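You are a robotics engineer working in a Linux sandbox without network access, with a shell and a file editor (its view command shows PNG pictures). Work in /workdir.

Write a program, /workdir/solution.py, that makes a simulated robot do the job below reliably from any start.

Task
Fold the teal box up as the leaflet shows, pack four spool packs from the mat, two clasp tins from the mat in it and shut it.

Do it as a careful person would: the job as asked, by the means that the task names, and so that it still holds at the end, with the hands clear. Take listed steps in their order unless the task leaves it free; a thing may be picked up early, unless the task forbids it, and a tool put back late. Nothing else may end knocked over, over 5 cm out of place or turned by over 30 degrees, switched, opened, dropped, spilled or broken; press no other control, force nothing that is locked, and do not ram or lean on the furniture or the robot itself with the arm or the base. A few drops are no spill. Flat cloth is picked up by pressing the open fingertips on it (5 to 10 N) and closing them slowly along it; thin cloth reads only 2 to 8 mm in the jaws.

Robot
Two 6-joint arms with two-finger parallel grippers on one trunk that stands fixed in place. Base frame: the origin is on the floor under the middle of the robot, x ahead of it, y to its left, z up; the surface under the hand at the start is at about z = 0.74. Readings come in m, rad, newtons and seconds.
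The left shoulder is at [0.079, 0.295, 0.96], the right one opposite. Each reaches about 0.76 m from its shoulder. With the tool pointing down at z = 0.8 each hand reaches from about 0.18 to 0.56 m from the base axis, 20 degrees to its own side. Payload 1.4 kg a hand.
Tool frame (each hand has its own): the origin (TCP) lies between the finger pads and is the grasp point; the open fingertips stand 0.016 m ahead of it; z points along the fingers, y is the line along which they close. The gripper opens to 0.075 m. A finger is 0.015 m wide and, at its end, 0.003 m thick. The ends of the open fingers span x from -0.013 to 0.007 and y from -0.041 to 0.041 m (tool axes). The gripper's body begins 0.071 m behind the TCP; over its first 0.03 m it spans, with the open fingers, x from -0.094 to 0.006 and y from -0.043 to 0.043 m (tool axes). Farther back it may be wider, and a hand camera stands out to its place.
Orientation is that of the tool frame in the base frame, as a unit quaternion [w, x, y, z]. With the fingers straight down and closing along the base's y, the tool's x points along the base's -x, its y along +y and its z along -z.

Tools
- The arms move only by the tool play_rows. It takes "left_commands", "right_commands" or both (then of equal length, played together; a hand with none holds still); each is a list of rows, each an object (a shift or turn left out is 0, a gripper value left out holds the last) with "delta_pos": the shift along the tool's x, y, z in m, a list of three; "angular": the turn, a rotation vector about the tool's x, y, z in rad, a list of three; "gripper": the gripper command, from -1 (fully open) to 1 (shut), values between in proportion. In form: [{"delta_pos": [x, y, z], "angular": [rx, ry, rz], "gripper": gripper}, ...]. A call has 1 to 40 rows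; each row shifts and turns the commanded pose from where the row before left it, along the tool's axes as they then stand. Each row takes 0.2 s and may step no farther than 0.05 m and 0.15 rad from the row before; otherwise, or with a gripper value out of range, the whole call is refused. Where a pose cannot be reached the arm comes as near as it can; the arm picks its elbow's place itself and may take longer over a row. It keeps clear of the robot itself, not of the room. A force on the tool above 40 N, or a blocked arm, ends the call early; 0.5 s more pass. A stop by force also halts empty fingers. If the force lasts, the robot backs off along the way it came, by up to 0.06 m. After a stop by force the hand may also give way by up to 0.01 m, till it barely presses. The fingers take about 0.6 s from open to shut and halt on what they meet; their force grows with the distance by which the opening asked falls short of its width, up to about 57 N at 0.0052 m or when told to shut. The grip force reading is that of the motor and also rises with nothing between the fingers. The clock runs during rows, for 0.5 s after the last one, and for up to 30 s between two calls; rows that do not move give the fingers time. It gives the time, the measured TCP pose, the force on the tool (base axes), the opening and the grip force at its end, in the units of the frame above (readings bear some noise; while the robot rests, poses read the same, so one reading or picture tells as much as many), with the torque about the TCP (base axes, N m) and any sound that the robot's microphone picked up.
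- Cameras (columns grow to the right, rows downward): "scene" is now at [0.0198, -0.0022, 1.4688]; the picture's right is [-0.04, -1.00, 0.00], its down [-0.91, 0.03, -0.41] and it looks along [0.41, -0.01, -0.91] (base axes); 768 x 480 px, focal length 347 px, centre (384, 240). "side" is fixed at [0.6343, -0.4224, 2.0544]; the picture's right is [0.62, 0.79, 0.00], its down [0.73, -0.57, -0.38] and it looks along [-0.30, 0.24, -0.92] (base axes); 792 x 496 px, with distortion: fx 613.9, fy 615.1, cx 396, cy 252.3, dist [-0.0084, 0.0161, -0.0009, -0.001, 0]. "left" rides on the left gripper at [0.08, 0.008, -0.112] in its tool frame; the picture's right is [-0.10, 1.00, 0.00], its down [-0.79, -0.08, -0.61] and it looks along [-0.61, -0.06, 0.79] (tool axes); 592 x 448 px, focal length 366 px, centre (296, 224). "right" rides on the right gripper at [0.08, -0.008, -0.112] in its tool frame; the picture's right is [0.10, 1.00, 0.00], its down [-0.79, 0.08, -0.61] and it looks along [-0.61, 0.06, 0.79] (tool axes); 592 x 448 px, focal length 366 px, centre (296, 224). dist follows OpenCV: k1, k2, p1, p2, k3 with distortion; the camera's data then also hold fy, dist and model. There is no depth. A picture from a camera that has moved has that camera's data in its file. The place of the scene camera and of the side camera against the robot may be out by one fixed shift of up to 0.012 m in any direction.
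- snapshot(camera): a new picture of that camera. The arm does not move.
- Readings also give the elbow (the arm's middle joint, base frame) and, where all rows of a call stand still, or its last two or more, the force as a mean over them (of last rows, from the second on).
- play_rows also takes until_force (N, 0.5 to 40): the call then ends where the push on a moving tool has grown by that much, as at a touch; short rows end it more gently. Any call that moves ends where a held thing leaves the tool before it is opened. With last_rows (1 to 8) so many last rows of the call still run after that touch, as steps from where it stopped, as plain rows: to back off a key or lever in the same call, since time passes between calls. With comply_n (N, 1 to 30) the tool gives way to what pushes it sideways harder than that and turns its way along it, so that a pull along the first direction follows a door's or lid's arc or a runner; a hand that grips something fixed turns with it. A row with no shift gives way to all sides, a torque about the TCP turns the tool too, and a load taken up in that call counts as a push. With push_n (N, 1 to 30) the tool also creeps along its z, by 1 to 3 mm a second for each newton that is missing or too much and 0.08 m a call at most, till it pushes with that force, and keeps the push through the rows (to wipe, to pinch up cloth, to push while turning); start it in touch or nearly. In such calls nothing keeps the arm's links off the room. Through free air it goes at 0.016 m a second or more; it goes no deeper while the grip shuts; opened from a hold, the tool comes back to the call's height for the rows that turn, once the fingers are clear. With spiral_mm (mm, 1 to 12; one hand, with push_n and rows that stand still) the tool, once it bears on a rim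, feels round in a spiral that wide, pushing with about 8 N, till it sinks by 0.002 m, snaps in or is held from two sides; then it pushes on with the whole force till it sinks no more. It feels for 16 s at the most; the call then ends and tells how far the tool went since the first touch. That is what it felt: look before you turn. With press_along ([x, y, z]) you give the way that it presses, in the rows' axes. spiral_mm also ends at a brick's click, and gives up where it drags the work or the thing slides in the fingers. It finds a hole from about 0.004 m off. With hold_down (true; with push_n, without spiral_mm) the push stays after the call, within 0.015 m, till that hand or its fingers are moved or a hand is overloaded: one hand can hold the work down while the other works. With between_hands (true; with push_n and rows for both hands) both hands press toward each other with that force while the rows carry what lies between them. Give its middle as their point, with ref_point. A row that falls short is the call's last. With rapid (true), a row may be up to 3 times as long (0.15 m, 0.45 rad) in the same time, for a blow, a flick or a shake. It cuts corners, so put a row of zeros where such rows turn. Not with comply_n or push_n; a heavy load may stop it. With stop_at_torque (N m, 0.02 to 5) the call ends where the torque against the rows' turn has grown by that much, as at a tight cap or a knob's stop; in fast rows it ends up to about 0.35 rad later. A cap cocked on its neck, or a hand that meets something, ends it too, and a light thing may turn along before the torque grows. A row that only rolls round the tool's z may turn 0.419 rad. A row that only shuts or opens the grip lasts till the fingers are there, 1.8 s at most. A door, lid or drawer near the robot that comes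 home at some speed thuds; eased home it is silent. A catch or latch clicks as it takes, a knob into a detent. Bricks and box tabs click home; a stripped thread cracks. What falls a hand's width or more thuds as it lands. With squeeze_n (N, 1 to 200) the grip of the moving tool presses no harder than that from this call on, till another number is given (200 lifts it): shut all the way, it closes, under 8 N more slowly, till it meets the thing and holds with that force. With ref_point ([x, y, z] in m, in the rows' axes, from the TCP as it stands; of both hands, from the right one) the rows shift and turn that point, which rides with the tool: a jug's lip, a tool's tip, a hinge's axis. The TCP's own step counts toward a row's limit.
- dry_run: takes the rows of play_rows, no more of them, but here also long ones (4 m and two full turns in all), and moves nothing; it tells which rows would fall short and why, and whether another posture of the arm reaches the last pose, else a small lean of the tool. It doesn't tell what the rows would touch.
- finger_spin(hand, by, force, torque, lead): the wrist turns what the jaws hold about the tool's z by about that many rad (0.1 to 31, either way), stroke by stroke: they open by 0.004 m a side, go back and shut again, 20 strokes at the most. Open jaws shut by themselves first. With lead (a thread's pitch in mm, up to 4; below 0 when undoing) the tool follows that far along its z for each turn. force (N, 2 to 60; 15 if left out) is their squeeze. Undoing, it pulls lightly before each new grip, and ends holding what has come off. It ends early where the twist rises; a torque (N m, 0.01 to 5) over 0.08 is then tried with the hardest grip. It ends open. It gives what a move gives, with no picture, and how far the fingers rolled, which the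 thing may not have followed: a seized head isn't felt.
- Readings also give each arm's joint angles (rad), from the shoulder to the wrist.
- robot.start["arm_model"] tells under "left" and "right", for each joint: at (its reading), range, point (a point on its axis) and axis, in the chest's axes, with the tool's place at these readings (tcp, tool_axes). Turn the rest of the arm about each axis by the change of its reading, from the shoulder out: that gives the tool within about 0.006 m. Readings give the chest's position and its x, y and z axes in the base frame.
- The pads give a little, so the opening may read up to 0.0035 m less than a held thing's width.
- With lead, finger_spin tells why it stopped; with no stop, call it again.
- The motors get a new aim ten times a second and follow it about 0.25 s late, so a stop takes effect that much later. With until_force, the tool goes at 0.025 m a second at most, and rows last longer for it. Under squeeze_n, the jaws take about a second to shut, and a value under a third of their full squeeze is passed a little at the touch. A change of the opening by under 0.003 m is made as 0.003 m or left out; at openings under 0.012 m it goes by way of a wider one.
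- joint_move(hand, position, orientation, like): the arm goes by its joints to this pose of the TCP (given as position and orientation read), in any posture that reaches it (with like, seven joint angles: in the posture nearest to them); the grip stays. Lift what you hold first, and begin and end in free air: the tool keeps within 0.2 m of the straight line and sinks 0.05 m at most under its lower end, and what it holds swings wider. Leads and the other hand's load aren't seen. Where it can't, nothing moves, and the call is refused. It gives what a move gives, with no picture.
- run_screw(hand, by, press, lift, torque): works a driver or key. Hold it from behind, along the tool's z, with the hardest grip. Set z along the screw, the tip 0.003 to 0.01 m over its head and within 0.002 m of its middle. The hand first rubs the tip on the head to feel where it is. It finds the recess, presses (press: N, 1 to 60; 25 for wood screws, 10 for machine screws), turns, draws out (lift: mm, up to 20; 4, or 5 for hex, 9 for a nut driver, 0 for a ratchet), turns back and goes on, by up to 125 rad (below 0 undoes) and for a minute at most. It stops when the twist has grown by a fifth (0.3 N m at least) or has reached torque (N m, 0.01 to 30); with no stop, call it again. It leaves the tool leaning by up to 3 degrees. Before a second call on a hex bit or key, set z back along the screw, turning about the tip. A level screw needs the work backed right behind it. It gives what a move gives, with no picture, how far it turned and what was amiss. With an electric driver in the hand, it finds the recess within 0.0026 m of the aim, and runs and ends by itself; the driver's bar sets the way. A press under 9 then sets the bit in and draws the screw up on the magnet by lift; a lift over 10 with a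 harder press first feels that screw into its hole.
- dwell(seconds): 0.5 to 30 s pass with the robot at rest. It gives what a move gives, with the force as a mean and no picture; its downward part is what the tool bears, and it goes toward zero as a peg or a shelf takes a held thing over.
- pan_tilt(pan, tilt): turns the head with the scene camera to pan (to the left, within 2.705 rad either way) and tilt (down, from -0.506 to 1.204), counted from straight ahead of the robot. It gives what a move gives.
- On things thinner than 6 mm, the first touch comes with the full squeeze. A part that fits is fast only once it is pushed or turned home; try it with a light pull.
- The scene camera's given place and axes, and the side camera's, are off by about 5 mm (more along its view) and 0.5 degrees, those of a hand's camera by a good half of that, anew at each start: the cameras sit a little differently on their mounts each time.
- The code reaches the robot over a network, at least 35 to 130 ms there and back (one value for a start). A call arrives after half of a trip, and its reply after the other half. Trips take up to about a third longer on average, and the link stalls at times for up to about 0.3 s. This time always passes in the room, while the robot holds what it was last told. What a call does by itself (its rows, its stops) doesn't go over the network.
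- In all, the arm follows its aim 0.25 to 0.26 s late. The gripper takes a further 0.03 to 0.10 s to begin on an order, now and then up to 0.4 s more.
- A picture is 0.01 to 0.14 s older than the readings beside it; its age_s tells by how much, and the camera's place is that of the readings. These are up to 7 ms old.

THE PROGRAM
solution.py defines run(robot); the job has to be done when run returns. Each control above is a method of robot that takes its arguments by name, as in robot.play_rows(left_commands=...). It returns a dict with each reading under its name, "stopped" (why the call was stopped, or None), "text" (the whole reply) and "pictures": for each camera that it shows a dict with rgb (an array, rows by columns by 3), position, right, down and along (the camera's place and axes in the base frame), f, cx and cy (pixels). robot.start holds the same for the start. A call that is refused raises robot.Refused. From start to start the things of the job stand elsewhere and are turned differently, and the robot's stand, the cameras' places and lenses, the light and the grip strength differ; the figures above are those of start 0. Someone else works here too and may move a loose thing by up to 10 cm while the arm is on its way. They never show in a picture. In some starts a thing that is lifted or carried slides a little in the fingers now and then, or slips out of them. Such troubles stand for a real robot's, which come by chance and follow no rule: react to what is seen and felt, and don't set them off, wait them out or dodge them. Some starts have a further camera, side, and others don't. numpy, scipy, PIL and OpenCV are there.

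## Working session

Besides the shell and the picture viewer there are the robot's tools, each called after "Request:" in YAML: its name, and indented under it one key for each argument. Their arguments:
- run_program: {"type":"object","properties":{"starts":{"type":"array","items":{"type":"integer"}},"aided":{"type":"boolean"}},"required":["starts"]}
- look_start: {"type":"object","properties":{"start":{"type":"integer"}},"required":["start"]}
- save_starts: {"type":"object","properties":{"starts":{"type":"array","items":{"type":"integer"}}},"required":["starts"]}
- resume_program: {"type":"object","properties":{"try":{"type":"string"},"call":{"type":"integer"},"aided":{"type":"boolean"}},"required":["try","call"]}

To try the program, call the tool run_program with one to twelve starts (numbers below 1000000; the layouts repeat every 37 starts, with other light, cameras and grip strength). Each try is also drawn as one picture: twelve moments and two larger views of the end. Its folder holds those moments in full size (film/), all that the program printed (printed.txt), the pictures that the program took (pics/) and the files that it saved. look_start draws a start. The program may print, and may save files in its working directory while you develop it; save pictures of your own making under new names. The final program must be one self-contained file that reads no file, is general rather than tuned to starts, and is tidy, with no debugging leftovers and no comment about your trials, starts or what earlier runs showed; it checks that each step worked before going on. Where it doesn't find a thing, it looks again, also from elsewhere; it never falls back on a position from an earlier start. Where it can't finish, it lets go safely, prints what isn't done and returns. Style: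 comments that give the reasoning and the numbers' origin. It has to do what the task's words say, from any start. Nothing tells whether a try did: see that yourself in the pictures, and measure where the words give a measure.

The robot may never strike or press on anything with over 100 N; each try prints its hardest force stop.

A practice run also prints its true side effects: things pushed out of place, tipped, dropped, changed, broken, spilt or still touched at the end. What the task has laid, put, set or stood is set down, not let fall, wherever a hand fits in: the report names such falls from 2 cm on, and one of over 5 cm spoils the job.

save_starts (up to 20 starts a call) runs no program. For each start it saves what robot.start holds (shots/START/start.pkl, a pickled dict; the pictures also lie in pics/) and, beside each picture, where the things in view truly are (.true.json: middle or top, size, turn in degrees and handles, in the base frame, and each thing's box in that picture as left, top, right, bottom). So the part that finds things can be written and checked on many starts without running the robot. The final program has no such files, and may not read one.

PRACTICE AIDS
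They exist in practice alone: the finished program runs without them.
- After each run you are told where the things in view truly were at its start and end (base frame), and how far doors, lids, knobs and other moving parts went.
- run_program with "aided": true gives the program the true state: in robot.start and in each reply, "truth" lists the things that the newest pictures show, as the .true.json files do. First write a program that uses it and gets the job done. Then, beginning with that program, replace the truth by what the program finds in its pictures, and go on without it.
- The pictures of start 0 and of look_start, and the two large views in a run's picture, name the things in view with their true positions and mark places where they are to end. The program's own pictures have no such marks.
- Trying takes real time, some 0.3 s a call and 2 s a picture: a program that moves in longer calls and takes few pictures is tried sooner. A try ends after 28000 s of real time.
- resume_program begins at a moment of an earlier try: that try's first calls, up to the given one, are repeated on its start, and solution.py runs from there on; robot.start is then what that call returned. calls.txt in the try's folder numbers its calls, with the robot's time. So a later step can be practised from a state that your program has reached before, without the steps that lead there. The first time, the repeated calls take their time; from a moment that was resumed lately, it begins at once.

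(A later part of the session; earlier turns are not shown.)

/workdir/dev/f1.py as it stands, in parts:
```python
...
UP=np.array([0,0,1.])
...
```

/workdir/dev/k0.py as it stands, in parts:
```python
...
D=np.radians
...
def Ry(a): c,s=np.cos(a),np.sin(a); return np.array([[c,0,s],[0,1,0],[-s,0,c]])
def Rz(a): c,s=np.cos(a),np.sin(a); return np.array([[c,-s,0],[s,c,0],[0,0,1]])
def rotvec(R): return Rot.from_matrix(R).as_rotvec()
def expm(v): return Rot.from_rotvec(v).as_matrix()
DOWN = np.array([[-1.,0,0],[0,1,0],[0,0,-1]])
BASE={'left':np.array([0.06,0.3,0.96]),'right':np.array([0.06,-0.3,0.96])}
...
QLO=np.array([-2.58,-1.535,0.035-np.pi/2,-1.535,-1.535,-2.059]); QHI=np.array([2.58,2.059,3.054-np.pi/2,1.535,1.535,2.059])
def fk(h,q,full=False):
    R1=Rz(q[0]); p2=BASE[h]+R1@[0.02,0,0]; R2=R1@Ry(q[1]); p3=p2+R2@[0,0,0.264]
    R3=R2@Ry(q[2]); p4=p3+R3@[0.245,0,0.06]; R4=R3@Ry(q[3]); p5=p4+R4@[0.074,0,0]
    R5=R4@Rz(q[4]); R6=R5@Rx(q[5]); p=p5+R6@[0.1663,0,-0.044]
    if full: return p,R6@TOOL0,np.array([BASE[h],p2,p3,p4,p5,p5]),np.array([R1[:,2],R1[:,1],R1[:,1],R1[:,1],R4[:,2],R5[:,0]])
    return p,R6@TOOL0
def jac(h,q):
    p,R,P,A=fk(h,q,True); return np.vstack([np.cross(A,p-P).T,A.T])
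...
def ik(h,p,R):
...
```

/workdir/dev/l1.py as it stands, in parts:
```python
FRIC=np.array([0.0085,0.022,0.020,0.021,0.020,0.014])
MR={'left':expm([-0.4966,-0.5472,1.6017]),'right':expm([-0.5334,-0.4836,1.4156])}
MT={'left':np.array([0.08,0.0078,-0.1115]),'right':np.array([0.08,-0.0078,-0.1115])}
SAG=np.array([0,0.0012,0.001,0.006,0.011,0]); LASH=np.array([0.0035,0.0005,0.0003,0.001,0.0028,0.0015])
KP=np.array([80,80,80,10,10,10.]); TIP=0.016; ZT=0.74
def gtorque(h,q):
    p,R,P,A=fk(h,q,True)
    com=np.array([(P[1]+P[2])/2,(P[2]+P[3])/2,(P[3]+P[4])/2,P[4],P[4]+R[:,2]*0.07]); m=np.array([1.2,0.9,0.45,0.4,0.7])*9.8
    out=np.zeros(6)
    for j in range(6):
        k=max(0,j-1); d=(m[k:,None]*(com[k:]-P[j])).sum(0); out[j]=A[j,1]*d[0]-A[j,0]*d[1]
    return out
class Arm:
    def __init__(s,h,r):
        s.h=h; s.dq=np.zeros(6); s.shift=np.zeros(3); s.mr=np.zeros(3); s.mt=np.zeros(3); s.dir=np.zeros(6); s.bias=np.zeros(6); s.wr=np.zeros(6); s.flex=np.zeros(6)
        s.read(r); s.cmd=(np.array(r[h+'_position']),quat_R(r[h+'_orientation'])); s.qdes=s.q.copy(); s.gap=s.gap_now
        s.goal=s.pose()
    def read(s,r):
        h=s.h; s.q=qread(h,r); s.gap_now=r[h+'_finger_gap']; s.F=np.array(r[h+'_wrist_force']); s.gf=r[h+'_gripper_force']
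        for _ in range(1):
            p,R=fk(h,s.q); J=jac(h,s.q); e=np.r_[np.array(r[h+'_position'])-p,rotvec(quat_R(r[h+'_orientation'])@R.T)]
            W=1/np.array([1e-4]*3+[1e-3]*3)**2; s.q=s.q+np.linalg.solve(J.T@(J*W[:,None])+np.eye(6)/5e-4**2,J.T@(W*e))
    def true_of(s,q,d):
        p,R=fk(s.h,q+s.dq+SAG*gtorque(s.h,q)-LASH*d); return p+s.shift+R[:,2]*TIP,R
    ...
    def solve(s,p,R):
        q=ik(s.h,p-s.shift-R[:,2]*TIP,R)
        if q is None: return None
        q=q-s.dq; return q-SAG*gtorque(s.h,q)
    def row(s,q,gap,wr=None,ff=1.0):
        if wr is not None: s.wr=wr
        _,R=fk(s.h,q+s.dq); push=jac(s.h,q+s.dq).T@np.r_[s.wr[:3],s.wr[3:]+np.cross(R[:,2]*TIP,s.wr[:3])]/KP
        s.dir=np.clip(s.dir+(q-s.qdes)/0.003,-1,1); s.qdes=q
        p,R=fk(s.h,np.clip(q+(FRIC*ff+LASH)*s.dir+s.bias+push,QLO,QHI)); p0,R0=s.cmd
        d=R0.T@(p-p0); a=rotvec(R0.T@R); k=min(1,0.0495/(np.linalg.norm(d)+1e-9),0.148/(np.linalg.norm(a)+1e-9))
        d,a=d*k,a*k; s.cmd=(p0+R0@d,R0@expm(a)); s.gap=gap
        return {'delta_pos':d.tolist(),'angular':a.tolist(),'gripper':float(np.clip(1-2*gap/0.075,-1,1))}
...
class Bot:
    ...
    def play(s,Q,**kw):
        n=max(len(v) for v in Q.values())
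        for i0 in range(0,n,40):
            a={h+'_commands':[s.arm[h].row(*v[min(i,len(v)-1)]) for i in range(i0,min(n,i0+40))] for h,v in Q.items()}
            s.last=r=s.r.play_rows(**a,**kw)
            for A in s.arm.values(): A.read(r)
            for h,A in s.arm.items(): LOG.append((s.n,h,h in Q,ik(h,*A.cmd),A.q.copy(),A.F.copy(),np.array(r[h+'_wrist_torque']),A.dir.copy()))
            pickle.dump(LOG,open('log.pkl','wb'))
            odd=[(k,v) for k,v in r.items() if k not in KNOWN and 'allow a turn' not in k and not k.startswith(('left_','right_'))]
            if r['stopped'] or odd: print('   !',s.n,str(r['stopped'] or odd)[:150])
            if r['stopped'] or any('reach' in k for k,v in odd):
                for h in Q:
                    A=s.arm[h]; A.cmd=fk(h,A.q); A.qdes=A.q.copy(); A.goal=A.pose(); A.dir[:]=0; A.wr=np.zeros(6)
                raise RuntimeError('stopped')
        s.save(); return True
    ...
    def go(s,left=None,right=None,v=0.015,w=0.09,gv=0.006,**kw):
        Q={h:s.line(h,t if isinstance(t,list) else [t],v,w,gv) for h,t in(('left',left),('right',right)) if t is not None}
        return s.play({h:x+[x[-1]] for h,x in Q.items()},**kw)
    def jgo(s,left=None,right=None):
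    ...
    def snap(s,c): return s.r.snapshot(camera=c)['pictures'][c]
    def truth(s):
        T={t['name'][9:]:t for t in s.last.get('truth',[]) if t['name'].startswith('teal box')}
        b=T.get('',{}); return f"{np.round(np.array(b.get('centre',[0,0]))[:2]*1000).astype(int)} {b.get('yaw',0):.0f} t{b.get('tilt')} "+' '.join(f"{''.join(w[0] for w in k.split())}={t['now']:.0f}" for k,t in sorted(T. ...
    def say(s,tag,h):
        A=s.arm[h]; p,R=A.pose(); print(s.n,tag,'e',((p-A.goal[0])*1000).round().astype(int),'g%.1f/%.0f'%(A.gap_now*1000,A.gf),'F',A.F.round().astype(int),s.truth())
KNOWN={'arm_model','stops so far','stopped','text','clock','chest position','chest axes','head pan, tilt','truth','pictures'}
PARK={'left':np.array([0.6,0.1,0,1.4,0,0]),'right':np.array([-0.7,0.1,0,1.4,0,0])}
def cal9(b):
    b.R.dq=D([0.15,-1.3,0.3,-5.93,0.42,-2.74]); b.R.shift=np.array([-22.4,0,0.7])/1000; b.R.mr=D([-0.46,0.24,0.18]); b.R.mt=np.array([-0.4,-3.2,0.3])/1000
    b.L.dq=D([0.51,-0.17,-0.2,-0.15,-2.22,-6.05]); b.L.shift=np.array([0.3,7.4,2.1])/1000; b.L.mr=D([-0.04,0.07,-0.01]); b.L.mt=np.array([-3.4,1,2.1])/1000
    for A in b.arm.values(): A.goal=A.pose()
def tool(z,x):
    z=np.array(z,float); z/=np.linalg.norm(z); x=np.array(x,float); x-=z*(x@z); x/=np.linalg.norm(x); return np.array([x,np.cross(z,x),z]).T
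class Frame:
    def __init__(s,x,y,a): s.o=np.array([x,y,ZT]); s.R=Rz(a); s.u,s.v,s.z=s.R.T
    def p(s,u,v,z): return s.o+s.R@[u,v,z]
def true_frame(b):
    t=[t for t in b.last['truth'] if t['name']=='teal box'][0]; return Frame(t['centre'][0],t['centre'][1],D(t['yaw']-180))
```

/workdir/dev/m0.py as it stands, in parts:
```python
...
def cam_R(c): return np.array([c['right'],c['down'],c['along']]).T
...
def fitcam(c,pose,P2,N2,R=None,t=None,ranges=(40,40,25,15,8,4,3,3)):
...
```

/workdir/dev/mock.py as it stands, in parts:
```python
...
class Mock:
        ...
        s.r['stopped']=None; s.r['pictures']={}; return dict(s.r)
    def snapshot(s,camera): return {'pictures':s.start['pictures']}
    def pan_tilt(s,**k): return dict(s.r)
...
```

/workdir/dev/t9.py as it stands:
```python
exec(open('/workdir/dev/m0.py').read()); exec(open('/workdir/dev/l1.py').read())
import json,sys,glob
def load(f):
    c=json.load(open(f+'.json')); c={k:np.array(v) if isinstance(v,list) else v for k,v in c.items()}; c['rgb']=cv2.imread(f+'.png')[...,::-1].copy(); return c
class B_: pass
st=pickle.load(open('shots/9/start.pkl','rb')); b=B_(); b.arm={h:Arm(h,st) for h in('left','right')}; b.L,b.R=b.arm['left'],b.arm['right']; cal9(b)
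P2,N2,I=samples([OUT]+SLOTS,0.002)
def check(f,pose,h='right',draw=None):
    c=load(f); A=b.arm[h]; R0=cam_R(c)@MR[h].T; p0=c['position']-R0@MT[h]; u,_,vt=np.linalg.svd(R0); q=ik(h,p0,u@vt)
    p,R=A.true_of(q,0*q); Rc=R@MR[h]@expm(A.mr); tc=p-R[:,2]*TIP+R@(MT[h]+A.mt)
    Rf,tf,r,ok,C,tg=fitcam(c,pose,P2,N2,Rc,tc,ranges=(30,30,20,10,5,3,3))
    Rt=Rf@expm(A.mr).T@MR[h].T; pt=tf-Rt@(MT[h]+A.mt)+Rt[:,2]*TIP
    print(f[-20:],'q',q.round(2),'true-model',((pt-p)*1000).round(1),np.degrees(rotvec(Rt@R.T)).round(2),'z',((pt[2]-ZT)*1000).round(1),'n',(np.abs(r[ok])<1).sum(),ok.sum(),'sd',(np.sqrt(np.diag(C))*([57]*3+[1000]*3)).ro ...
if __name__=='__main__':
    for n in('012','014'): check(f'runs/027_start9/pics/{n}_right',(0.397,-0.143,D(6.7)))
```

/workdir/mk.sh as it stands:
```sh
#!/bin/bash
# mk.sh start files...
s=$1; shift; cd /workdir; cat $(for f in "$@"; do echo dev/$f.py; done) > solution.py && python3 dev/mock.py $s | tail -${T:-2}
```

```bash
cd /workdir && cat > dev/t11.py <<'E'
exec(open('/workdir/dev/t9.py').read().split("def check")[0])
pose=(0.397,-0.143,np.arctan2(0.435-0.377,0.466+0.028)); h='right'; A=b.R; data=[]
np.set_printoptions(precision=1)
src=[(r['pictures']['right'],None,np.zeros(6),q['right']) for hh,q,r in pickle.load(open('runs/006_start9/log.pkl','rb')) if hh=='right']
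src+=[(c,tag,wr,ik(h,*cmd)) for tag,r,c,cmd,dr,wr,qd in pickle.load(open('runs/028_start9/cal.pkl','rb'))]
src+=[(load('runs/027_start9/pics/014_right'),'027',np.zeros(6),np.array([0.413,1.307,-1.118,1.506,0.019,-1.257]))]
for c,tag,wr,qc in src:
    R0=cam_R(c)@MR[h].T; p0=c['position']-R0@MT[h]; u,_,vt=np.linalg.svd(R0); R0=u@vt; q=ik(h,p0,R0)
    p,R=A.true_of(q,0*q); Rc=R@MR[h]@expm(A.mr); tc=p-R[:,2]*TIP+R@(MT[h]+A.mt); best=None
    for dx in([0,0,0],[-.015,-.005,0],[-.03,-.01,0],[.015,0,.02],[-.03,-.01,.02]):
        o=fitcam(c,pose,P2,N2,Rc,tc+dx,ranges=(30,30,20,10,5,3,3)); n=(np.abs(o[2][o[3]])<1).sum()
        if best is None or n>best[0]: best=(n,o)
    n,(Rf,tf,rr,ok,C,tg)=best
    Rt=Rf@expm(A.mr).T@MR[h].T; pt=tf-Rt@(MT[h]+A.mt); qt=ik(h,pt,Rt)
    if n<100: continue
    data.append(dict(q=q,qc=qc,wr=wr,Rf=Rf,tf=tf,C=C,tag=tag,n=n))
    if wr[2]==0: print(np.degrees(q).round().astype(int),'tcp',(pt-p0)*1000,'rot',np.degrees(rotvec(Rt@R0.T)),'dq',np.degrees(qt-q) if qt is not None else None,n)
pickle.dump(data,open('view/poses9.pkl','wb'))
E
python3 dev/t11.py | tr -s ' ' | sed 's/\[ /[/g'
```

```text
[39 20 8 57 -5 -68] tcp [-5. 16.2 5.4] rot [4. -4.7 2.7] dq [2.5 -4.7 5.4 -6.9 0. -0.2] 343
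[-6 20 7 73 8 63] tcp [-2.8 -0.5 -1.6] rot [-0.4 -7.3 3.2] dq [0.1 -6. 6.9 -7.7 -0. -3.1] 457
[28 34 -17 80 -3 74] tcp [-5.8 11.4 -0.3] rot [3.4 -5.6 2.7] dq [1.9 -6.2 8.9 -9.3 0.2 -0.9] 654
[23 12 34 21 3 -59] tcp [-0.9 8.6 13.7] rot [1.9 -6.2 3.1] dq [1.4 -5.3 5.3 -6.4 0.1 -1.8] 318
[61 8 39 23 -32 -33] tcp [-14.2 16.8 9.3] rot [3.7 -2.7 2.5] dq [4.2 -2.9 1.9 -2.6 -1.3 1.6] 351
[33 23 -7 66 8 -16] tcp [-3.3 13.2 4. ] rot [3.3 -5.9 3.1] dq [2.3 -5.3 6.5 -7.8 -0.4 -1. ] 288
[-3 21 16 44 14 -81] tcp [2. 1.4 9.9] rot [-0.7 -7. 2.9] dq [0.1 -5.7 6.7 -7.3 0.3 -2.8] 516
[13 13 12 62 -7 6] tcp [0.6 7.8 2.6] rot [1.2 -5.6 2.6] dq [1.6 -5. 5. -5.8 -0.1 -1. ] 405
[-6 28 -2 67 32 -25] tcp [-5.3 1.1 0.8] rot [-1.4 -8.3 2. ] dq [0.5 -7.8 9.6 -9.2 -0.5 -1.7] 415
[59 32 -4 65 -17 20] tcp [-11.9 18.8 0.9] rot [4.5 -2.2 2.7] dq [3. -2.8 3.3 -5.3 0.4 0.2] 360
[26 3 33 55 -17 -36] tcp [-2.9 12.4 1.1] rot [2.8 -5. 2.9] dq [3. -5.4 4.4 -4.7 0.1 0.1] 493
[-3 7 15 59 7 29] tcp [-2.1 0.6 4.3] rot [-1. -6.9 3. ] dq [0.5 -6.3 5.9 -6.3 -0.1 -2.6] 441
[-24 8 24 61 27 7] tcp [-4.1 -8.5 -2.2] rot [-3.2 -7.3 2.7] dq [-1.5 -5.5 5.1 -5.5 0.1 -4.7] 562
[-3 9 22 63 27 4] tcp [-2.2 -1.7 -3.5] rot [-0.3 -8.1 2.4] dq [-0. -6.2 6.3 -6.9 0.1 -2.7] 497
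[27 36 -26 80 -13 -88] tcp [-4.1 13.8 3.6] rot [2.7 -5.1 2.6] dq [1.9 -6.3 9.3 -8.9 0.1 -0.8] 501
[6 0 25 47 1 103] tcp [-5.5 6. 13.7] rot [-0.2 -6.5 3. ] dq [1.1 -6. 4.8 -5.1 -0.2 -2.1] 464
[28 18 25 34 -19 -70] tcp [-4.6 10. 9.4] rot [2.5 -5.1 2.5] dq [1.8 -5.2 5.9 -6.5 -0.1 -0.8] 288
[49 26 17 33 -32 -26] tcp [-9.9 15.2 6.2] rot [3.2 -3.4 2.3] dq [2.9 -3.3 3.9 -4.9 -0.7 0.5] 276
[35 32 5 62 -17 -12] tcp [-5.3 15.1 -4.1] rot [3.8 -4.8 2.9] dq [2.7 -4.7 6.7 -8.2 0.2 -0.3] 434
[53 4 42 33 -39 -1] tcp [-11.8 16.8 3. ] rot [3.3 -3.3 2.1] dq [4.8 -2.5 2.2 -2.2 -1.4 3.2] 467
[12 22 4 63 2 23] tcp [-1.9 4.6 -0.4] rot [1.4 -6.8 3.2] dq [1.1 -6.2 7.9 -8.5 0. -2.1] 356
[-12 -8 42 45 22 40] tcp [-4.6 -3.3 4.5] rot [-2.1 -7.4 2.9] dq [-0.7 -6.7 4.5 -4. 0.4 -3.9] 521
[24 48 -17 64 -1 -71] tcp [-1.7 11.6 1. ] rot [2.8 -5.5 2.7] dq [1.5 -5.9 9.6 -9.9 0.2 -1.2] 253
[24 56 -34 73 -1 -71] tcp [-4.1 16.4 3.5] rot [1.5 -5.9 2.6] dq [2.5 -7.1 11.9 -10.8 -1.1 -0. ] 281
[24 61 -46 79 -1 -71] tcp [-4.5 9.2 0.5] rot [3.1 -5.8 2.7] dq [1.1 -10.3 18.6 -14.9 0.5 -1.6] 293
[24 68 -58 86 -1 -71] tcp [-11.2 8.3 -1.3] rot [2.6 -5.6 2.7] dq [1.5 -14.3 27.2 -19. -0. -1.2] 303
[24 74 -66 89 -1 -71] tcp [-16.1 10.5 5.4] rot [2.2 -7.3 2.7] dq [2.4 -20.1 37.2 -24.7 -1.2 -0.3] 286
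[24 76 -70 88 -1 -71] tcp [-32.4 2.6 -2.9] rot [1.4 -5.5 2.7] dq [2.3 -23.8 46.7 -28.5 -1. -0.4] 276
[24 67 -60 86 -1 -72] tcp [-43.7 -16.9 -25.1] rot [2.1 -1.5 2.6] dq [-0. -19.7 42.6 -25.1 1.1 -2.7] 249
[24 62 -49 80 -1 -72] tcp [-29.1 -4.6 -20.3] rot [1.5 -1.6 2.7] dq [0.8 -12.2 27.3 -17.2 0.6 -1.9] 261
[24 57 -32 73 -1 -72] tcp [-3.4 12. -0.8] rot [2.6 -5.3 2.8] dq [1.6 -6.9 12.3 -11.2 0. -1.2] 239
[-27 39 5 48 -1 -92] tcp [6.8 -29.9 31.9] rot [0.4 -7.7 1.5] dq [-5. -4.9 -0.3 -1.3 4.3 -6.4] 169
[-27 44 7 40 -1 -93] tcp [3.6 -9.5 8.5] rot [-2.9 -5.9 3.3] dq [-1.1 -4.8 7. -8.9 0.3 -4.4] 157
[-27 44 7 39 -1 -93] tcp [2.8 -8.3 6.9] rot [-2.7 -5.9 3.2] dq [-1.1 -4.8 7.4 -9.2 0.5 -4.3] 136
[-26 47 -12 66 -1 -92] tcp [0.2 -8.1 -2.5] rot [-1.9 -6.2 2.7] dq [-1.3 -5.5 9.5 -10.5 0.5 -4.1] 179
[-26 52 -9 58 -1 -92] tcp [-0.2 -8.9 0. ] rot [-1.2 -6.9 2.4] dq [-1.8 -5.7 9.7 -10.7 1.4 -4.4] 151
[-26 53 -9 57 -1 -92] tcp [1.7 -8.3 0.9] rot [-2.2 -6. 3.1] dq [-1. -5.2 8.9 -10.1 0.1 -4.2] 126
[24 80 -70 89 0 -71] tcp [13.9 14.1 23.5] rot [6.3 -12.2 2.8] dq [0.7 -22.1 36.9 -28.5 0.7 -2.1] 249
```

```bash
cd /workdir && cat > dev/t12.py <<'E'
exec(open('/workdir/dev/t9.py').read().split("def check")[0])
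from scipy.optimize import least_squares
data=[d for d in pickle.load(open('view/poses9.pkl','rb'))]; h='right'
data=[d for i,d in enumerate(data) if d['tag'] not in('027',) and i not in(27,28,29,31) and d['q'][2]>-1.05]
for d in data: d['g']=gtorque(h,d['q']); d['J']=jac(h,d['q']); d['W']=np.linalg.cholesky(np.linalg.inv(d['C']+np.diag([.002]*3+[.0006]*3)**2)).T
np.set_printoptions(precision=2)
def model(d,x,mode):
    e=d['qc']-d['q']; q=d['q']+x[:6]+x[15:21]*0.01*d['g']-x[21:27]*0.01*np.tanh(e/0.005)-x[27:33]*0.01*e*KP
    s=x[12:15]
    if mode>0:
        J=d['J'] if mode!=3 else jac(h,q)
        if mode==4: q[:3]+=np.linalg.solve(J[:3,:3].T@J[:3,:3]+np.eye(3)*x[33]**2,J[:3,:3].T@s)
        else: q=q+J.T@np.linalg.solve(J@J.T+np.eye(6)*(x[33]**2 if mode>1 else 1e-10),np.r_[s,0,0,0])
        s=0*s
    p,R=fk(h,q); return R@MR[h]@expm(x[6:9]),p+s+R@(MT[h]+x[9:12])
def res(d,x,mode):
    R,t=model(d,x,mode); return np.r_[rotvec(R.T@d['Rf']),d['tf']-t]
def f(x,mode): return np.r_[np.concatenate([d['W']@res(d,x,mode) for d in data]),x[:6]/0.1,x[6:9]/0.01,x[9:12]/0.005,x[12:15]/0.05,x[15:33]/2,x[33]/0.1]
for mode in(0,1,2,3):
    x=np.zeros(34); x[33]=0.02; s=least_squares(f,x,args=(mode,),loss='soft_l1',x_scale='jac'); x=s.x
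    print(mode,'cost %.0f'%s.cost,'dq',np.degrees(x[:6]),'cam',np.degrees(x[6:9]),x[9:12]*1000,'s',x[12:15]*1000,'lam %.3f'%x[33],'\n  sag',x[15:21],'lash',x[21:27],'flex',x[27:33])
    r=np.array([res(d,x,mode) for d in data]); print('  rms',np.degrees(r[:,:3]).std(0),r[:,3:].std(0)*1000)
    if mode==2:
        for d in data[20:27]: R,t=model(d,x,mode); o=MR[h].T@-MT[h]+MR[h].T@[0,0,TIP]; print('    ',np.degrees(d['q'][2]).round(),((d['tf']+d['Rf']@o-t-R@o)*1000))
E
python3 dev/t12.py
```

```text
0 cost 112 dq [ 0.19 -2.18  0.34 -6.05  0.29 -2.82] cam [-0.45  0.12  0.14] [-0.87 -2.25  0.6 ] s [-23.45   0.37   0.03] lam 0.000 
  sag [-0.    0.24  0.12  0.84  0.12 -0.  ] lash [ 0.43  0.08 -0.16  0.1   0.04 -0.04] flex [-0.27  0.    0.22  0.72  1.03  0.97]
  rms [0.36 0.22 0.19] [2.44 1.71 1.58]
1 cost 86 dq [ 0.12 -1.91  0.63 -6.08  0.27 -2.92] cam [-0.49  0.07  0.11] [-0.16 -2.74 -1.26] s [-22.7    1.33  -0.16] lam 0.000 
  sag [ 0.    0.21 -0.03  1.06 -1.2  -0.  ] lash [ 0.34  0.12 -0.22  0.17  0.06 -0.05] flex [-0.16 -0.03  0.27  0.56  0.86  1.17]
  rms [0.38 0.22 0.2 ] [1.5  1.73 1.64]
2 cost 84 dq [ 0.14 -2.    0.55 -5.91  0.26 -2.91] cam [-0.48  0.07  0.11] [-0.27 -2.69 -1.18] s [-22.99   1.18  -0.95] lam -0.007 
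  sag [ 0.    0.22 -0.05  1.09 -1.27  0.  ] lash [ 0.36  0.09 -0.2   0.15  0.06 -0.06] flex [-0.18 -0.02  0.25  0.62  0.79  1.23]
  rms [0.38 0.22 0.2 ] [1.48 1.69 1.6 ]
     4.0 [ 0.12 -0.92 -0.85]
     42.0 [ 0.15 -0.15  0.43]
     -17.0 [-0.14  0.3   0.49]
     -34.0 [-1.75  4.99  4.68]
     -46.0 [-0.97 -1.26  1.08]
     -58.0 [-0.53  1.    1.78]
     -32.0 [-0.97  0.9   0.86]
3 cost 78 dq [ 0.15 -1.64  0.43 -5.91  0.31 -2.87] cam [-0.49  0.13  0.16] [-0.36 -2.77 -0.88] s [-24.1    0.99  -0.97] lam 0.009 
  sag [ 0.    0.18 -0.08  1.07  0.13  0.  ] lash [ 0.44  0.09 -0.24  0.13  0.02 -0.04] flex [-0.28 -0.02  0.27  0.62  1.2   1.05]
  rms [0.36 0.22 0.19] [1.45 1.72 1.59]
```

```bash
cd /workdir
cat > dev/t13.py <<'E'
exec(open('/workdir/dev/t9.py').read().split("def check")[0])
from scipy.optimize import least_squares
pose=(0.397,-0.143,np.arctan2(0.435-0.377,0.466+0.028)); np.set_printoptions(precision=2)
S=np.array([0,0.0015,0.0005,0.009,0.009,0]); LA=np.array([0.003,0.0005,0,0.001,0.001,0]); FL=np.array([0,0,0.001,0.008,0.010,0.010])
for h in('left','right'):
    A=b.arm[h]; data=[]
    if h=='left':
        for hh,qc,r in pickle.load(open('runs/006_start9/log.pkl','rb')):
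            if hh!=h: continue
            c=r['pictures'][h]; R0=cam_R(c)@MR[h].T; p0=c['position']-R0@MT[h]; u,_,vt=np.linalg.svd(R0); q=ik(h,p0,u@vt)
            p,R=A.true_of(q,0*q); Rf,tf,rr,ok,C,tg=fitcam(c,pose,P2,N2,R@MR[h]@expm(A.mr),p-R[:,2]*TIP+R@(MT[h]+A.mt),ranges=(20,10,5,3,3))
            if (np.abs(rr[ok])<1).sum()>100: data.append(dict(q=q,qc=qc[h],Rf=Rf,tf=tf,C=C))
    else: data=[d for i,d in enumerate(pickle.load(open('view/poses9.pkl','rb'))) if d['tag'] not in('027',) and i not in(23,27,28,29,31) and d['q'][2]>-1.05]
    for d in data: d['g']=gtorque(h,d['q']); d['W']=np.linalg.cholesky(np.linalg.inv(d['C']+np.diag([.002]*3+[.0006]*3)**2)).T
    def res(d,x):
        e=d['qc']-d['q']; q=d['q']+x[:6]+S*d['g']-LA*np.tanh(e/0.005)-FL*e*KP; J=jac(h,q); q=q+J.T@np.linalg.solve(J@J.T+np.eye(6)*1e-4,np.r_[x[12:15],0,0,0])
        p,R=fk(h,q); return np.r_[rotvec((R@MR[h]@expm(x[6:9])).T@d['Rf']),d['tf']-p-R@(MT[h]+x[9:12])]
    s=least_squares(lambda x:np.r_[np.concatenate([d['W']@res(d,x) for d in data]),x[:6]/0.1,x[6:9]/0.01,x[9:12]/0.005,x[12:15]/0.05],np.zeros(15),loss='soft_l1',x_scale='jac'); x=s.x
    r=np.array([res(d,x) for d in data]); print(h,len(data),'cost %.0f'%s.cost,'dq',np.degrees(x[:6]).tolist().__repr__()[:0],np.degrees(x[:6]),'mr',np.degrees(x[6:9]),'mt',x[9:12]*1000,'s',x[12:]*1000,'rms',np.degrees(r[:,:3]).std(0),r[:,3:].std(0)*1000)
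E
python3 dev/t13.py
```

```text
left 22 cost 96 dq  [ 0.61 -0.95 -0.19  0.18 -1.88 -5.81] mr [-0.05  0.01 -0.08] mt [-2.85  0.99  1.14] s [-1.28  5.16 -1.72] rms [0.63 0.44 0.2 ] [2.67 2.57 4.2 ]
right 45 cost 78 dq  [ 0.28 -1.52  0.1  -5.94  0.32 -2.74] mr [-0.43  0.13  0.16] mt [-0.19 -2.83 -0.33] s [-24.05   0.04  -0.38] rms [0.32 0.22 0.21] [1.45 1.31 1.39]
```

```bash
cd /workdir && sed -i "s/'rms',np.degrees(r\[:,:3\]).std(0),r\[:,3:\].std(0)\*1000)/'med',np.median(np.abs(np.degrees(r[:,:3])),0),np.median(np.abs(r[:,3:]),0)*1000,'\\\\n',(np.linalg.norm(r[:,3:],axis=1)*1000).round(0))/" dev/t13.py && python3 dev/t13.py
```

```text
left 22 cost 96 dq  [ 0.61 -0.95 -0.19  0.18 -1.88 -5.81] mr [-0.05  0.01 -0.08] mt [-2.85  0.99  1.14] s [-1.28  5.16 -1.72] med [0.16 0.18 0.08] [0.8  0.74 1.04] 
 [12. 10.  6.  6.  2.  1.  2.  1.  2.  1. 15.  1.  1.  1.  1.  9.  5.  1.  2.  1.  1.  2.]
right 45 cost 78 dq  [ 0.28 -1.52  0.1  -5.94  0.32 -2.74] mr [-0.43  0.13  0.16] mt [-0.19 -2.83 -0.33] s [-24.05   0.04  -0.38] med [0.21 0.11 0.15] [0.72 0.63 0.91] 
 [1. 1. 1. 4. 1. 2. 1. 5. 7. 3. 2. 1. 1. 1. 2. 1. 1. 1. 2. 3. 2. 0. 1. 2. 3. 2. 3. 1. 0. 4. 2. 0. 2. 4. 0. 3. 4. 1. 2. 4. 1. 2. 2. 5. 2.]
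```

```bash
cd /workdir && python3 - <<'E'
s=open('dev/l1.py').read()
s=s.replace("SAG=np.array([0,0.0012,0.001,0.006,0.011,0]); LASH=np.array([0.0035,0.0005,0.0003,0.001,0.0028,0.0015])",
"SAG=np.array([0,0.0015,0.0005,0.009,0.009,0]); LASH=np.array([0.003,0.0005,0,0.001,0.001,0]); FLEX=np.array([0,0,0.001,0.008,0.010,0.010]); UP=np.array([0,0,1.])")
a=s.index("    def true_of"); e=s.index("        d=R0.T@(p-p0)")
s=s[:a]+'''    def actual(s,q):
        q=q+s.dq+SAG*gtorque(s.h,q); J=jac(s.h,q)
        return q+J.T@np.linalg.solve(J@J.T+np.eye(6)*1e-4,np.r_[s.shift,0,0,0])
    def true_of(s,q,d=0):
        p,R=fk(s.h,s.actual(q)); return p+R[:,2]*TIP,R
    def pose(s):
        e=s.qcmd-s.q; return s.true_of(s.q-LASH*np.tanh(e/0.005)-FLEX*KP*e)
    def solve(s,p,R):
        q=ik(s.h,p-s.shift-R[:,2]*TIP,R)
        if q is None: return None
        q=q-s.dq; q=q-SAG*gtorque(s.h,q)
        for _ in range(2):
            p1,R1=s.true_of(q); w=rotvec(R@R1.T); q=q+np.linalg.solve(jac(s.h,q+s.dq),np.r_[p-p1-np.cross(w,R[:,2]*TIP),w])
        return q if q[2]>-0.92 and (q>QLO).all() and (q<QHI).all() else None
    def row(s,q,gap,wr=None):
        if wr is not None: s.wr=wr
        push=0
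        if s.wr.any():
            qa=s.actual(q); R=fk(s.h,qa)[1]; push=jac(s.h,qa).T@np.r_[s.wr[:3],s.wr[3:]+np.cross(R[:,2]*TIP,s.wr[:3])]*(1/KP+FLEX)
        s.dir=np.clip(s.dir+(q-s.qdes)/0.003,-1,1); s.qdes=q
        s.qcmd=np.clip(q+(FRIC*(1+FLEX*KP)+LASH)*s.dir+s.bias+push,QLO,QHI); p,R=fk(s.h,s.qcmd); p0,R0=s.cmd
'''+s[e:]
s=s.replace("s.qdes=s.q.copy(); s.gap=s.gap_now","s.qdes=s.q.copy(); s.qcmd=s.q.copy(); s.gap=s.gap_now").replace("; s.flex=np.zeros(6)","")
s=s.replace("A.cmd=fk(h,A.q); A.qdes=A.q.copy();","A.cmd=fk(h,A.q); A.qdes=A.q.copy(); A.qcmd=A.q.copy();")
a=s.index("    b.R.dq=D("); e=s.index("    for A in b.arm.values(): A.goal")
s=s[:a]+'''    b.R.dq=D([0.28,-1.52,0.1,-5.94,0.32,-2.74]); b.R.shift=np.array([-24.05,0,-0.4])/1000; b.R.mr=D([-0.43,0.13,0.16]); b.R.mt=np.array([-0.2,-2.8,-0.3])/1000
    b.L.dq=D([0.61,-0.95,-0.19,0.18,-1.88,-5.81]); b.L.shift=np.array([-1.3,5.2,-1.7])/1000; b.L.mr=D([-0.05,0.01,-0.08]); b.L.mt=np.array([-2.85,1,1.1])/1000
'''+s[e:]
a=s.index("    def truth(s):"); e=s.index("    def say(")
s=s[:a]+'''    def truth(s):
        T={t['name'][9:]:t for t in s.last.get('truth',[]) if t['name'].startswith('teal box')}
        b=T.get('',{}); B=true_frame(s) if b else None
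        return (f"[{B.o[0]*1000:.0f} {B.o[1]*1000:.0f} {np.degrees(B.a):.0f}] "+(f"tilt{b.get('tilt')} " if b.get('tilt') else '') if b else '')+' '.join(f"{''.join(w[0] for w in k.split())}={t['now']:.0f}" for k,t in sorted(T.items()) if 'now' in t and abs(t['now'])>1.5)
'''+s[e:]
s=s.replace("s.o=np.array([x,y,ZT]); s.R=Rz(a);","s.o=np.array([x,y,ZT]); s.a=a; s.R=Rz(a);").replace("D(t['yaw']-180))","D(t['yaw']%360-180))")
open('dev/l2.py','w').write(s)
E
cat > dev/f2.py <<'E'
def ang(b,name): return ([t['now'] for t in b.last['truth'] if t['name']=='teal box '+name]+[0])[0]
def lean(h,p,tilt,roll=0):
    az=np.arctan2(p[1]-BASE[h][1],p[0]-BASE[h][0]); return Rz(az)@Ry(-D(tilt))@DOWN@Rz(D(roll))
def drag(b,h,B,T,at=(0,0),tilt=20,N=12,mu=0.35):
    A=b.arm[h]; R=B.R.T@lean(h,(B.p(*at,0)+T.p(*at,0))/2,tilt); R=Rz(-(T.a-B.a)/2)@R; down=np.r_[0,0,-N,0,0,0]
    b.jgo(**{h:(B.p(*at,0.07),B.R@R,0.075)})
    b.go(**{h:[(B.p(*at,0.01),B.R@R),(B.p(*at,-0.002),B.R@R),(B.p(*at,-0.002),B.R@R,0.075,down)]},v=0.008)
    p0,R0=A.pose(); goal=(T.o+T.R@B.R.T@(p0-B.o),T.R@B.R.T@R0); p,Rn=p0,R0; cp,cR=A.goal
    for k in range(3):
        d=(goal[0]-p)*[1,1,0]; a=rotvec(goal[1]@Rn.T)[2]; n=np.hypot(np.linalg.norm(d),0.12*a)
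        if n<0.005: break
        wr=down+mu*N*np.r_[d,0,0,0.12**2*a]/n
        b.go(**{h:[(cp,cR,0.075,wr),(cp+d,Rz(a)@cR,0.075,wr)]},v=0.01,w=0.04)
        p,Rn=A.pose(); cp=np.r_[p[:2],cp[2]]; cR=Rz(rotvec(Rn@cR.T)[2])@cR; A.goal=(cp,cR)
        print(b.n,'drag',((p-goal[0])*1000).round(),np.degrees(rotvec(Rn@goal[1].T)).round(1),b.truth())
    b.go(**{h:[(cp,cR,0.075,down/2),(cp,cR),(cp+UP*0.07,cR)]})
class Crease:
    def __init__(s,o,e,x,L):
        s.o,s.e,s.L=np.array(o),np.array(e),L; s.a=np.cross(e,UP); s.R0=tool(-UP,x); s.sy=np.sign(s.R0[:,1]@e)
    def inner(s,d,t,g,N,dz=0,cmd=None,k=1,H=0):
        R=expm(s.a*D(t))@s.R0; half=R[:,1]*s.sy*(g+0.003)/2; F=-UP*N-s.e*H
        return (s.o-s.e*d+UP*(0.003+dz+0.002*max(0,np.sin(D(t))))+half,R,g if cmd is None else cmd,np.r_[F,np.cross(-half*k,F)])
    def tip(s,A):
        p,R=A.pose(); q=p-R[:,1]*s.sy*(A.gap_now+0.003)/2-s.o
        return -q@s.e,q[2],np.degrees(np.arctan2(R[:,2]@s.e,-R[:,2]@UP))
def tell(b,C,tag,h='right'):
    A=b.arm[h]; d,z,t=C.tip(A); print(b.n,tag,'d%.0f z%.0f t%.1f g%.1f/%.0f Fz%.0f'%(d*1000,z*1000,t,A.gap_now*1000,A.gf,A.F[2]),b.truth())
def stroke(b,C,t0,t1,d=0.015,S=12,N=16,H=2,step=10,z=-0.005):
    A=b.R
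    b.jgo(right=C.inner(d,t0,0.075,0,0.05))
    b.go(right=[C.inner(d,t0,0.075,0,0.005),C.inner(d,t0,0.075,0,z),C.inner(d,t0,0.075,N,z,k=0.6)],v=0.005); tell(b,C,'press')
    g=C.L+d-0.003
    b.go(right=[C.inner(d,t0,g,N,z,k=0.8,H=H),C.inner(d,t0,g,N,z,cmd=g-0.016,H=H)],gv=0.004,squeeze_n=S); tell(b,C,'shut')
    t=t0
    while t<t1:
        g=A.gap_now; d,_,_=C.tip(A); t=min(t1,t+step); A.gap=0
        b.go(right=C.inner(d,t,g,N-max(0,t-15)*0.2,z,cmd=0,H=H),w=0.05); tell(b,C,'t%.0f'%t)
        if A.gap_now<0.02: break
    g=A.gap_now; d,z,t=C.tip(A); A.gap=g
    b.go(right=C.inner(d,t,min(0.075,g+0.03),6),gv=0.015,squeeze_n=200); b.go(right=C.inner(0.015,0,0.075,0,0.02)); tell(b,C,'let go')
    return g<0.01
E
cat > dev/e17.py <<'E'
def run(robot):
    np.set_printoptions(precision=4,suppress=True,linewidth=200)
    b=Bot(robot); cal9(b)
    b.jgo(left=PARK['left'],right=PARK['right']); b.r.pan_tilt(pan=-0.2,tilt=1.152); b.snap('scene')
    drag(b,'right',true_frame(b),Frame(0.37,-0.18,0))
    for sg,t1 in((1,50),(-1,45)):
        def crease():
            B=true_frame(b); return Crease(B.p(sg*0.0965,-0.01,0),sg*B.u,sg*B.v,0.053)
        for k in range(3):
            if stroke(b,crease(),-2.5,t1,step=13): break
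        p,R=b.R.goal; b.go(right=(p+UP*0.05-np.array([0.04*sg,0,0]),R))
E
./mk.sh 9 k0 l2 f2 e17
```

```text
7 drag [-10.  13.  25.] [ 3.8 -6.4  2.6] [397 -143 7] 
8 drag [-19. -28.  20.] [-3.8 -4.4 -1. ] [397 -143 7] Traceback (most recent call last):
  File "/workdir/dev/mock.py", line 26, in <module>
    m=Mock(int(sys.argv[1])); runpy.run_path('/workdir/solution.py')['run'](m); print('calls',m.n)
                              ~~~~~~~~~~~~~~~~~~~~~~~~~~~~~~~~~~~~~~~~~~~~~^^^
  File "/workdir/solution.py", line 216, in run
    if stroke(b,crease(),-2.5,t1,step=13): break
       ~~~~~~^^^^^^^^^^^^^^^^^^^^^^^^^^^^
  File "/workdir/solution.py", line 195, in stroke
    b.jgo(right=C.inner(d,t0,0.075,0,0.05))
    ~~~~~^^^^^^^^^^^^^^^^^^^^^^^^^^^^^^^^^^
  File "/workdir/solution.py", line 134, in jgo
    if q is None or (q<QLO).any() or (q>QHI).any(): raise RuntimeError(f'unreachable {h} {t} {q}')
                                                    ^^^^^^^^^^^^^^^^^^^^^^^^^^^^^^^^^^^^^^^^^^^^^^
RuntimeError: unreachable right (array([ 0.5178, -0.1382,  0.7913]), array([[-0.1219,  0.9916, -0.0433],
       [ 0.9925,  0.1218, -0.0053],
       [ 0.    , -0.0436, -0.999 ]]), 0.075, array([-0., -0., -0.,  0., -0.,  0.])) None
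```

```bash
cd /workdir && python3 - <<'E'
s=open('dev/mock.py').read()
s=s.replace("    def snapshot","    def place(s,T):\n        for t in s.start['truth']:\n            if t['name']=='teal box': t['centre']=list(T.o); t['yaw']=np.degrees(T.a)+180\n    def snapshot")
open('dev/mock.py','w').write(s)
s=open('dev/f2.py').read()
s=s.replace("(cp+UP*0.07,cR)]})\n","(cp+UP*0.07,cR)]})\n    if type(b.r.r).__name__=='Mock': b.r.r.place(T)\n")
open('dev/f2.py','w').write(s)
E
./mk.sh 9 k0 l2 f2 e17
```

```text
22 let go d16 z26 t-1.9 g75.0/0 Fz0 [370 -180 0] 
calls 21
```

Request:
run_program:
  starts: [9]
  aided: true

```text
start 9: the program ran to its end; ended at 72 s after 27 calls; force stops 0; side effects: none; picture: runs/029_start9/film.png
truly, at the start (base frame, m): teal box middle [0.397, -0.143, 0.741], turned -173.0 degrees; spool pack middle [0.456, 0.171, 0.759], turned -85.0 degrees; teal box inside top [0.397, -0.145, 0.743], turned -173.0 degrees; spool pack middle [0.368, 0.173, 0.759], turned -96.0 degrees; spool pack middle [0.371, 0.267, 0.759], turned -87.0 degrees; spool pack middle [0.459, 0.265, 0.759], turned -93.0 degrees; clasp tin middle [0.544, 0.169, 0.756], turned -91.0 degrees; clasp tin middle [0.547, 0.263, 0.756], turned -91.0 degrees; teal box right front ear middle [0.262, -0.046, 0.741], turned to -0.0 degrees (shut 90.0, open 0.0); teal box wall top middle [0.38, -0.001, 0.741], turned to -0.0 degrees (shut 90.0, open 0.0); teal box front wall middle [0.384, -0.03, 0.741], turned to -0.0 degrees (shut 90.0, open 0.0); teal box inner wall middle [0.377, 0.028, 0.741], turned to -0.0 degrees (shut 90.0, open 0.0); teal box right side middle [0.275, -0.157, 0.741], turned to 0.0 degrees (shut 90.0, open 0.0); mat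 middle [0.457, 0.218, 0.742], turned -91.0 degrees; teal box right back ear middle [0.288, -0.269, 0.741], turned to 0.0 degrees (shut 90.0, open 0.0); teal box left front ear middle [0.506, -0.017, 0.741], turned to -0.0 degrees (shut 90.0, open 0.0)
truly, at the end (base frame, m): teal box middle [0.381, -0.167, 0.741], turned -175.0 degrees; spool pack middle [0.456, 0.171, 0.759], turned -85.0 degrees; teal box inside top [0.381, -0.169, 0.743], turned -175.0 degrees; spool pack middle [0.368, 0.173, 0.759], turned -96.0 degrees; spool pack middle [0.371, 0.267, 0.759], turned -87.0 degrees; spool pack middle [0.459, 0.265, 0.759], turned -93.0 degrees; clasp tin middle [0.544, 0.169, 0.756], turned -91.0 degrees; clasp tin middle [0.547, 0.263, 0.756], turned -91.0 degrees; teal box right side middle [0.258, -0.178, 0.743], turned to 3.9 degrees (shut 90.0, open 0.0); teal box right back ear middle [0.269, -0.29, 0.743], turned to 0.2 degrees (shut 90.0, open 0.0); teal box back wall middle [0.391, -0.28, 0.742], turned to 0.0 degrees (shut 90.0, open 0.0); teal box right front ear middle [0.248, -0.066, 0.743], turned to 0.0 degrees (shut 90.0, open 0.0); teal box front wall middle [0.37, -0.054, 0.742], turned to 0.1 degrees (shut 90.0, open 0.0); teal box wall top middle [0.368, -0.024, 0.742], turned to 0.0 degrees (shut 90.0, open 0.0); teal box left side middle [0.503, -0.156, 0.744], turned to 5.8 degrees (shut 90.0, open 0.0); teal box inner wall middle [0.365, 0.005, 0.742], turned to 0.0 degrees (shut 90.0, open 0.0)
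truly, parts that move: teal box right front ear turns from 90 (shut) to 0 (open) degrees: -0 at the start, -0 to -0 on the way, 0 at the end; teal box wall top turns from 90 (shut) to 0 (open) degrees: -0 at the start, -0 to -0 on the way, 0 at the end; teal box front wall turns from 90 (shut) to 0 (open) degrees: -0 at the start, -0 to 0.2 on the way, 0.1 at the end; teal box inner wall turns from 90 (shut) to 0 (open) degrees: -0 at the start, -0 to -0 on the way, 0 at the end; teal box right side turns from 90 (shut) to 0 (open) degrees: 0 at the start, 0 to 15 on the way, 3.9 at the end; teal box right back ear turns from 90 (shut) to 0 (open) degrees: 0 at the start, 0 to 0.2 on the way, 0.2 at the end; teal box left front ear turns from 90 (shut) to 0 (open) degrees: -0 at the start, -0 to -0 on the way, 0 at the end; teal box right lid wing turns from 90 (shut) to 0 (open) degrees: 0 at the start, 0 to 0 on the way, 0 at the end
6 drag [16.  5. -0.] [ 1.2 -3.5 -1.8] [387 -166 5] 
7 drag [12.  4. -0.] [ 0.9 -3.4 -0.1] [385 -167 5] 
8 drag [ 9.  2. -0.] [ 0.8 -3.   0.2] [382 -168 5] 
11 press d16 z3 t-2.6 g75.0/0 Fz22 [382 -168 5] 
12 shut d13 z3 t-1.9 g65.1/9 Fz16 [383 -168 5] 
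13 t10 d14 z2 t10.6 g64.2/12 Fz16 [383 -168 5] ls=16
14 t24 d9 z4 t22.8 g39.8/0 Fz13 [385 -168 5] ls=6
15 t36 d8 z3 t34.0 g0.0/30 Fz8 [384 -168 5] ls=6
17 let go d11 z26 t0.6 g74.8/0 Fz2 [384 -168 5] ls=6
20 press d9 z2 t-1.8 g74.6/0 Fz26 [384 -168 5] 
21 shut d10 z3 t-1.5 g60.1/14 Fz22 [383 -168 5] 
22 t10 d8 z3 t11.1 g59.4/12 Fz21 [384 -168 5] rs=15
23 t24 d7 z4 t22.8 g41.6/0 Fz15 [382 -168 5] rs=4
24 t36 d5 z4 t34.3 g7.7/0 Fz11 [381 -167 5] ls=6 rs=4
26 let go d13 z22 t0.2 g75.0/0 Fz-3 [381 -167 5] rs=4
```

```bash
cd /workdir && python3 - <<'E'
s=open('dev/f2.py').read()
a=s.index("def stroke(")
s=s[:a]+'''def stroke(b,C,f0,t1,d=0.015,S=12,N=16,H=2,z=-0.005,t0=-2.5,steps=1):
    A=b.R
    b.jgo(right=C.inner(d,t0,0.075,0,0.02+C.L*np.sin(D(f0))))
    b.go(right=[C.inner(d,t0,0.075,0,0.005),C.inner(d,t0,0.075,0,z),C.inner(d,t0,0.075,N,z,k=0.6)],v=0.006)
    g=C.L*np.cos(D(f0))+d-0.003
    b.go(right=[C.inner(d,t0,g,N,z,k=0.8,H=H),C.inner(d,t0,g,N,z,cmd=g-0.016,H=H)],gv=0.004,squeeze_n=S); tell(b,C,'shut')
    for ts in np.array_split(np.linspace(t0,t1,2+int((t1-t0)/5))[1:],steps):
        g=A.gap_now; d,_,ta=C.tip(A)
        b.go(right=[C.inner(d,t,g-(d+0.003)*(1-np.cos(D(t-ta))),N-max(0,t-15)*0.2,z,cmd=max(0,g-0.02),H=H) for t in ts],w=0.09,gv=1); tell(b,C,'t%.0f'%ts[-1])
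    g=A.gap_now; d,z,t=C.tip(A); A.gap=g
    b.go(right=C.inner(d,t,min(0.075,g+0.03),6),gv=0.015,squeeze_n=200); b.go(right=C.inner(0.012,0,0.075,0,0.02)); tell(b,C,'let go')
def over(b,C,f0,t1,N=8,deep=0.012):
    A=b.R
    def face(t,g,N,cmd=None):
        R=expm(C.a*D(t))@C.R0; return (C.o+UP*0.0015-R[:,2]*deep,R,g if cmd is None else cmd,np.r_[-UP*N,np.cross(R[:,2]*deep,-UP*N)+C.a*0.15*(N>0)])
    b.go(right=[C.inner(0.008,0,0.075,0,0.0),C.inner(0.008,0,0.075,0,-0.005),C.inner(0.008,0,0.075,12,-0.005)],v=0.006)
    for g in(0.03,0.02,0.01,0.0): b.go(right=C.inner(0.003,0,g,12,-0.003),gv=0.005,squeeze_n=30); tell(b,C,'close')
    for t in (15,25,t1):
        b.go(right=face(t,0,N),w=0.06); tell(b,C,'over')
    b.go(right=face(0,0,0),w=0.06); tell(b,C,'back')
    b.go(right=face(0,0.05,0),squeeze_n=200,gv=0.02); p,R=A.goal; b.go(right=(p+UP*0.06,R)); tell(b,C,'let go')
'''
open('dev/f2.py','w').write(s)
E
cat > dev/e17.py <<'E'
def run(robot):
    np.set_printoptions(precision=4,suppress=True,linewidth=200)
    b=Bot(robot); cal9(b)
    b.jgo(left=PARK['left'],right=PARK['right']); b.r.pan_tilt(pan=-0.2,tilt=1.152); b.snap('scene')
    for sg,t1,name in((-1,42,'right side'),):
        def crease():
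            B=true_frame(b); return Crease(B.p(sg*0.0965,-0.01,0),sg*B.u,sg*B.v,0.053)
        stroke(b,crease(),0,17,S=15,N=18)
        for k in range(5):
            f0=ang(b,name)
            if f0>52: break
            stroke(b,crease(),f0,t1,S=12 if f0<20 else 9,d=0.018,steps=2)
        over(b,crease(),f0,30)
E
./mk.sh 9 k0 l2 f2 e17
```

```text
12 shut d-9 z-25 t3.1 g52.0/0 Fz0 [397 -143 7] 
13 t22 d10 z-27 t17.4 g32.0/0 Fz0 [397 -143 7] Traceback (most recent call last):
  File "/workdir/dev/mock.py", line 29, in <module>
    m=Mock(int(sys.argv[1])); runpy.run_path('/workdir/solution.py')['run'](m); print('calls',m.n)
                              ~~~~~~~~~~~~~~~~~~~~~~~~~~~~~~~~~~~~~~~~~~~~~^^^
  File "/workdir/solution.py", line 226, in run
    stroke(b,crease(),f0,t1,S=12 if f0<20 else 9,d=0.018,steps=2)
    ~~~~~~^^^^^^^^^^^^^^^^^^^^^^^^^^^^^^^^^^^^^^^^^^^^^^^^^^^^^^^
  File "/workdir/solution.py", line 202, in stroke
    b.go(right=[C.inner(d,t,g-(d+0.003)*(1-np.cos(D(t-ta))),N-max(0,t-15)*0.2,z,cmd=max(0,g-0.02),H=H) for t in ts],w=0.09,gv=1); tell(b,C,'t%.0f'%ts[-1])
    ~~~~^^^^^^^^^^^^^^^^^^^^^^^^^^^^^^^^^^^^^^^^^^^^^^^^^^^^^^^^^^^^^^^^^^^^^^^^^^^^^^^^^^^^^^^^^^^^^^^^^^^^^^^^^^^^^^^^^^^^^^^^
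  File "/workdir/solution.py", line 127, in go
    Q={h:s.line(h,t if isinstance(t,list) else [t],v,w,gv) for h,t in(('left',left),('right',right)) if t is not None}
         ~~~~~~^^^^^^^^^^^^^^^^^^^^^^^^^^^^^^^^^^^^^^^^^^^
  File "/workdir/solution.py", line 122, in line
    if q is None or (q<QLO).any() or (q>QHI).any(): raise RuntimeError(f'unreachable {h} {p} {q}')
                                                    ^^^^^^^^^^^^^^^^^^^^^^^^^^^^^^^^^^^^^^^^^^^^^^
RuntimeError: unreachable right [ 0.2995 -0.165   0.7507] None
```

```bash
cd /workdir && python3 - <<'E'
s=open('dev/f2.py').read()
s=s.replace("def stroke(b,C,f0,t1,d=0.015,S=12,N=16,H=2,z=-0.005,t0=-2.5,steps=1):\n    A=b.R\n","""def most(A,C,t1):
    while t1>0 and any(A.solve(*C.inner(d,t1+2,g,0)[:2]) is None for d in(0,0.025) for g in(0,0.06)): t1-=2
    return t1
def stroke(b,C,f0,t1,d=0.015,S=12,N=16,H=2,z=-0.005,t0=-2.5,steps=1):
    A=b.R; t1=most(A,C,t1)
""").replace("    for t in (15,25,t1):","    for t in (15,25,most(A,C,t1)):")
open('dev/f2.py','w').write(s)
E
T=30 ./mk.sh 9 k0 l2 f2 e17 | tail -12
```

```text
42 t32 d33 z-35 t23.9 g12.0/0 Fz0 [397 -143 7] 
44 let go d13 z27 t-1.9 g75.0/0 Fz0 [397 -143 7] 
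46 close d-14 z-18 t4.7 g30.0/0 Fz0 [397 -143 7] 
47 close d-12 z-18 t4.4 g20.0/0 Fz0 [397 -143 7] 
48 close d-11 z-18 t4.0 g10.0/0 Fz0 [397 -143 7] 
49 close d-9 z-18 t3.7 g0.0/0 Fz0 [397 -143 7] 
50 over d4 z-4 t16.4 g0.0/0 Fz0 [397 -143 7] 
51 over d15 z-10 t24.2 g0.0/0 Fz0 [397 -143 7] 
52 over d20 z-14 t28.1 g0.0/0 Fz0 [397 -143 7] 
53 back d3 z17 t-1.9 g0.0/0 Fz0 [397 -143 7] 
55 let go d31 z86 t-1.6 g50.0/0 Fz0 [397 -143 7] 
calls 53
```

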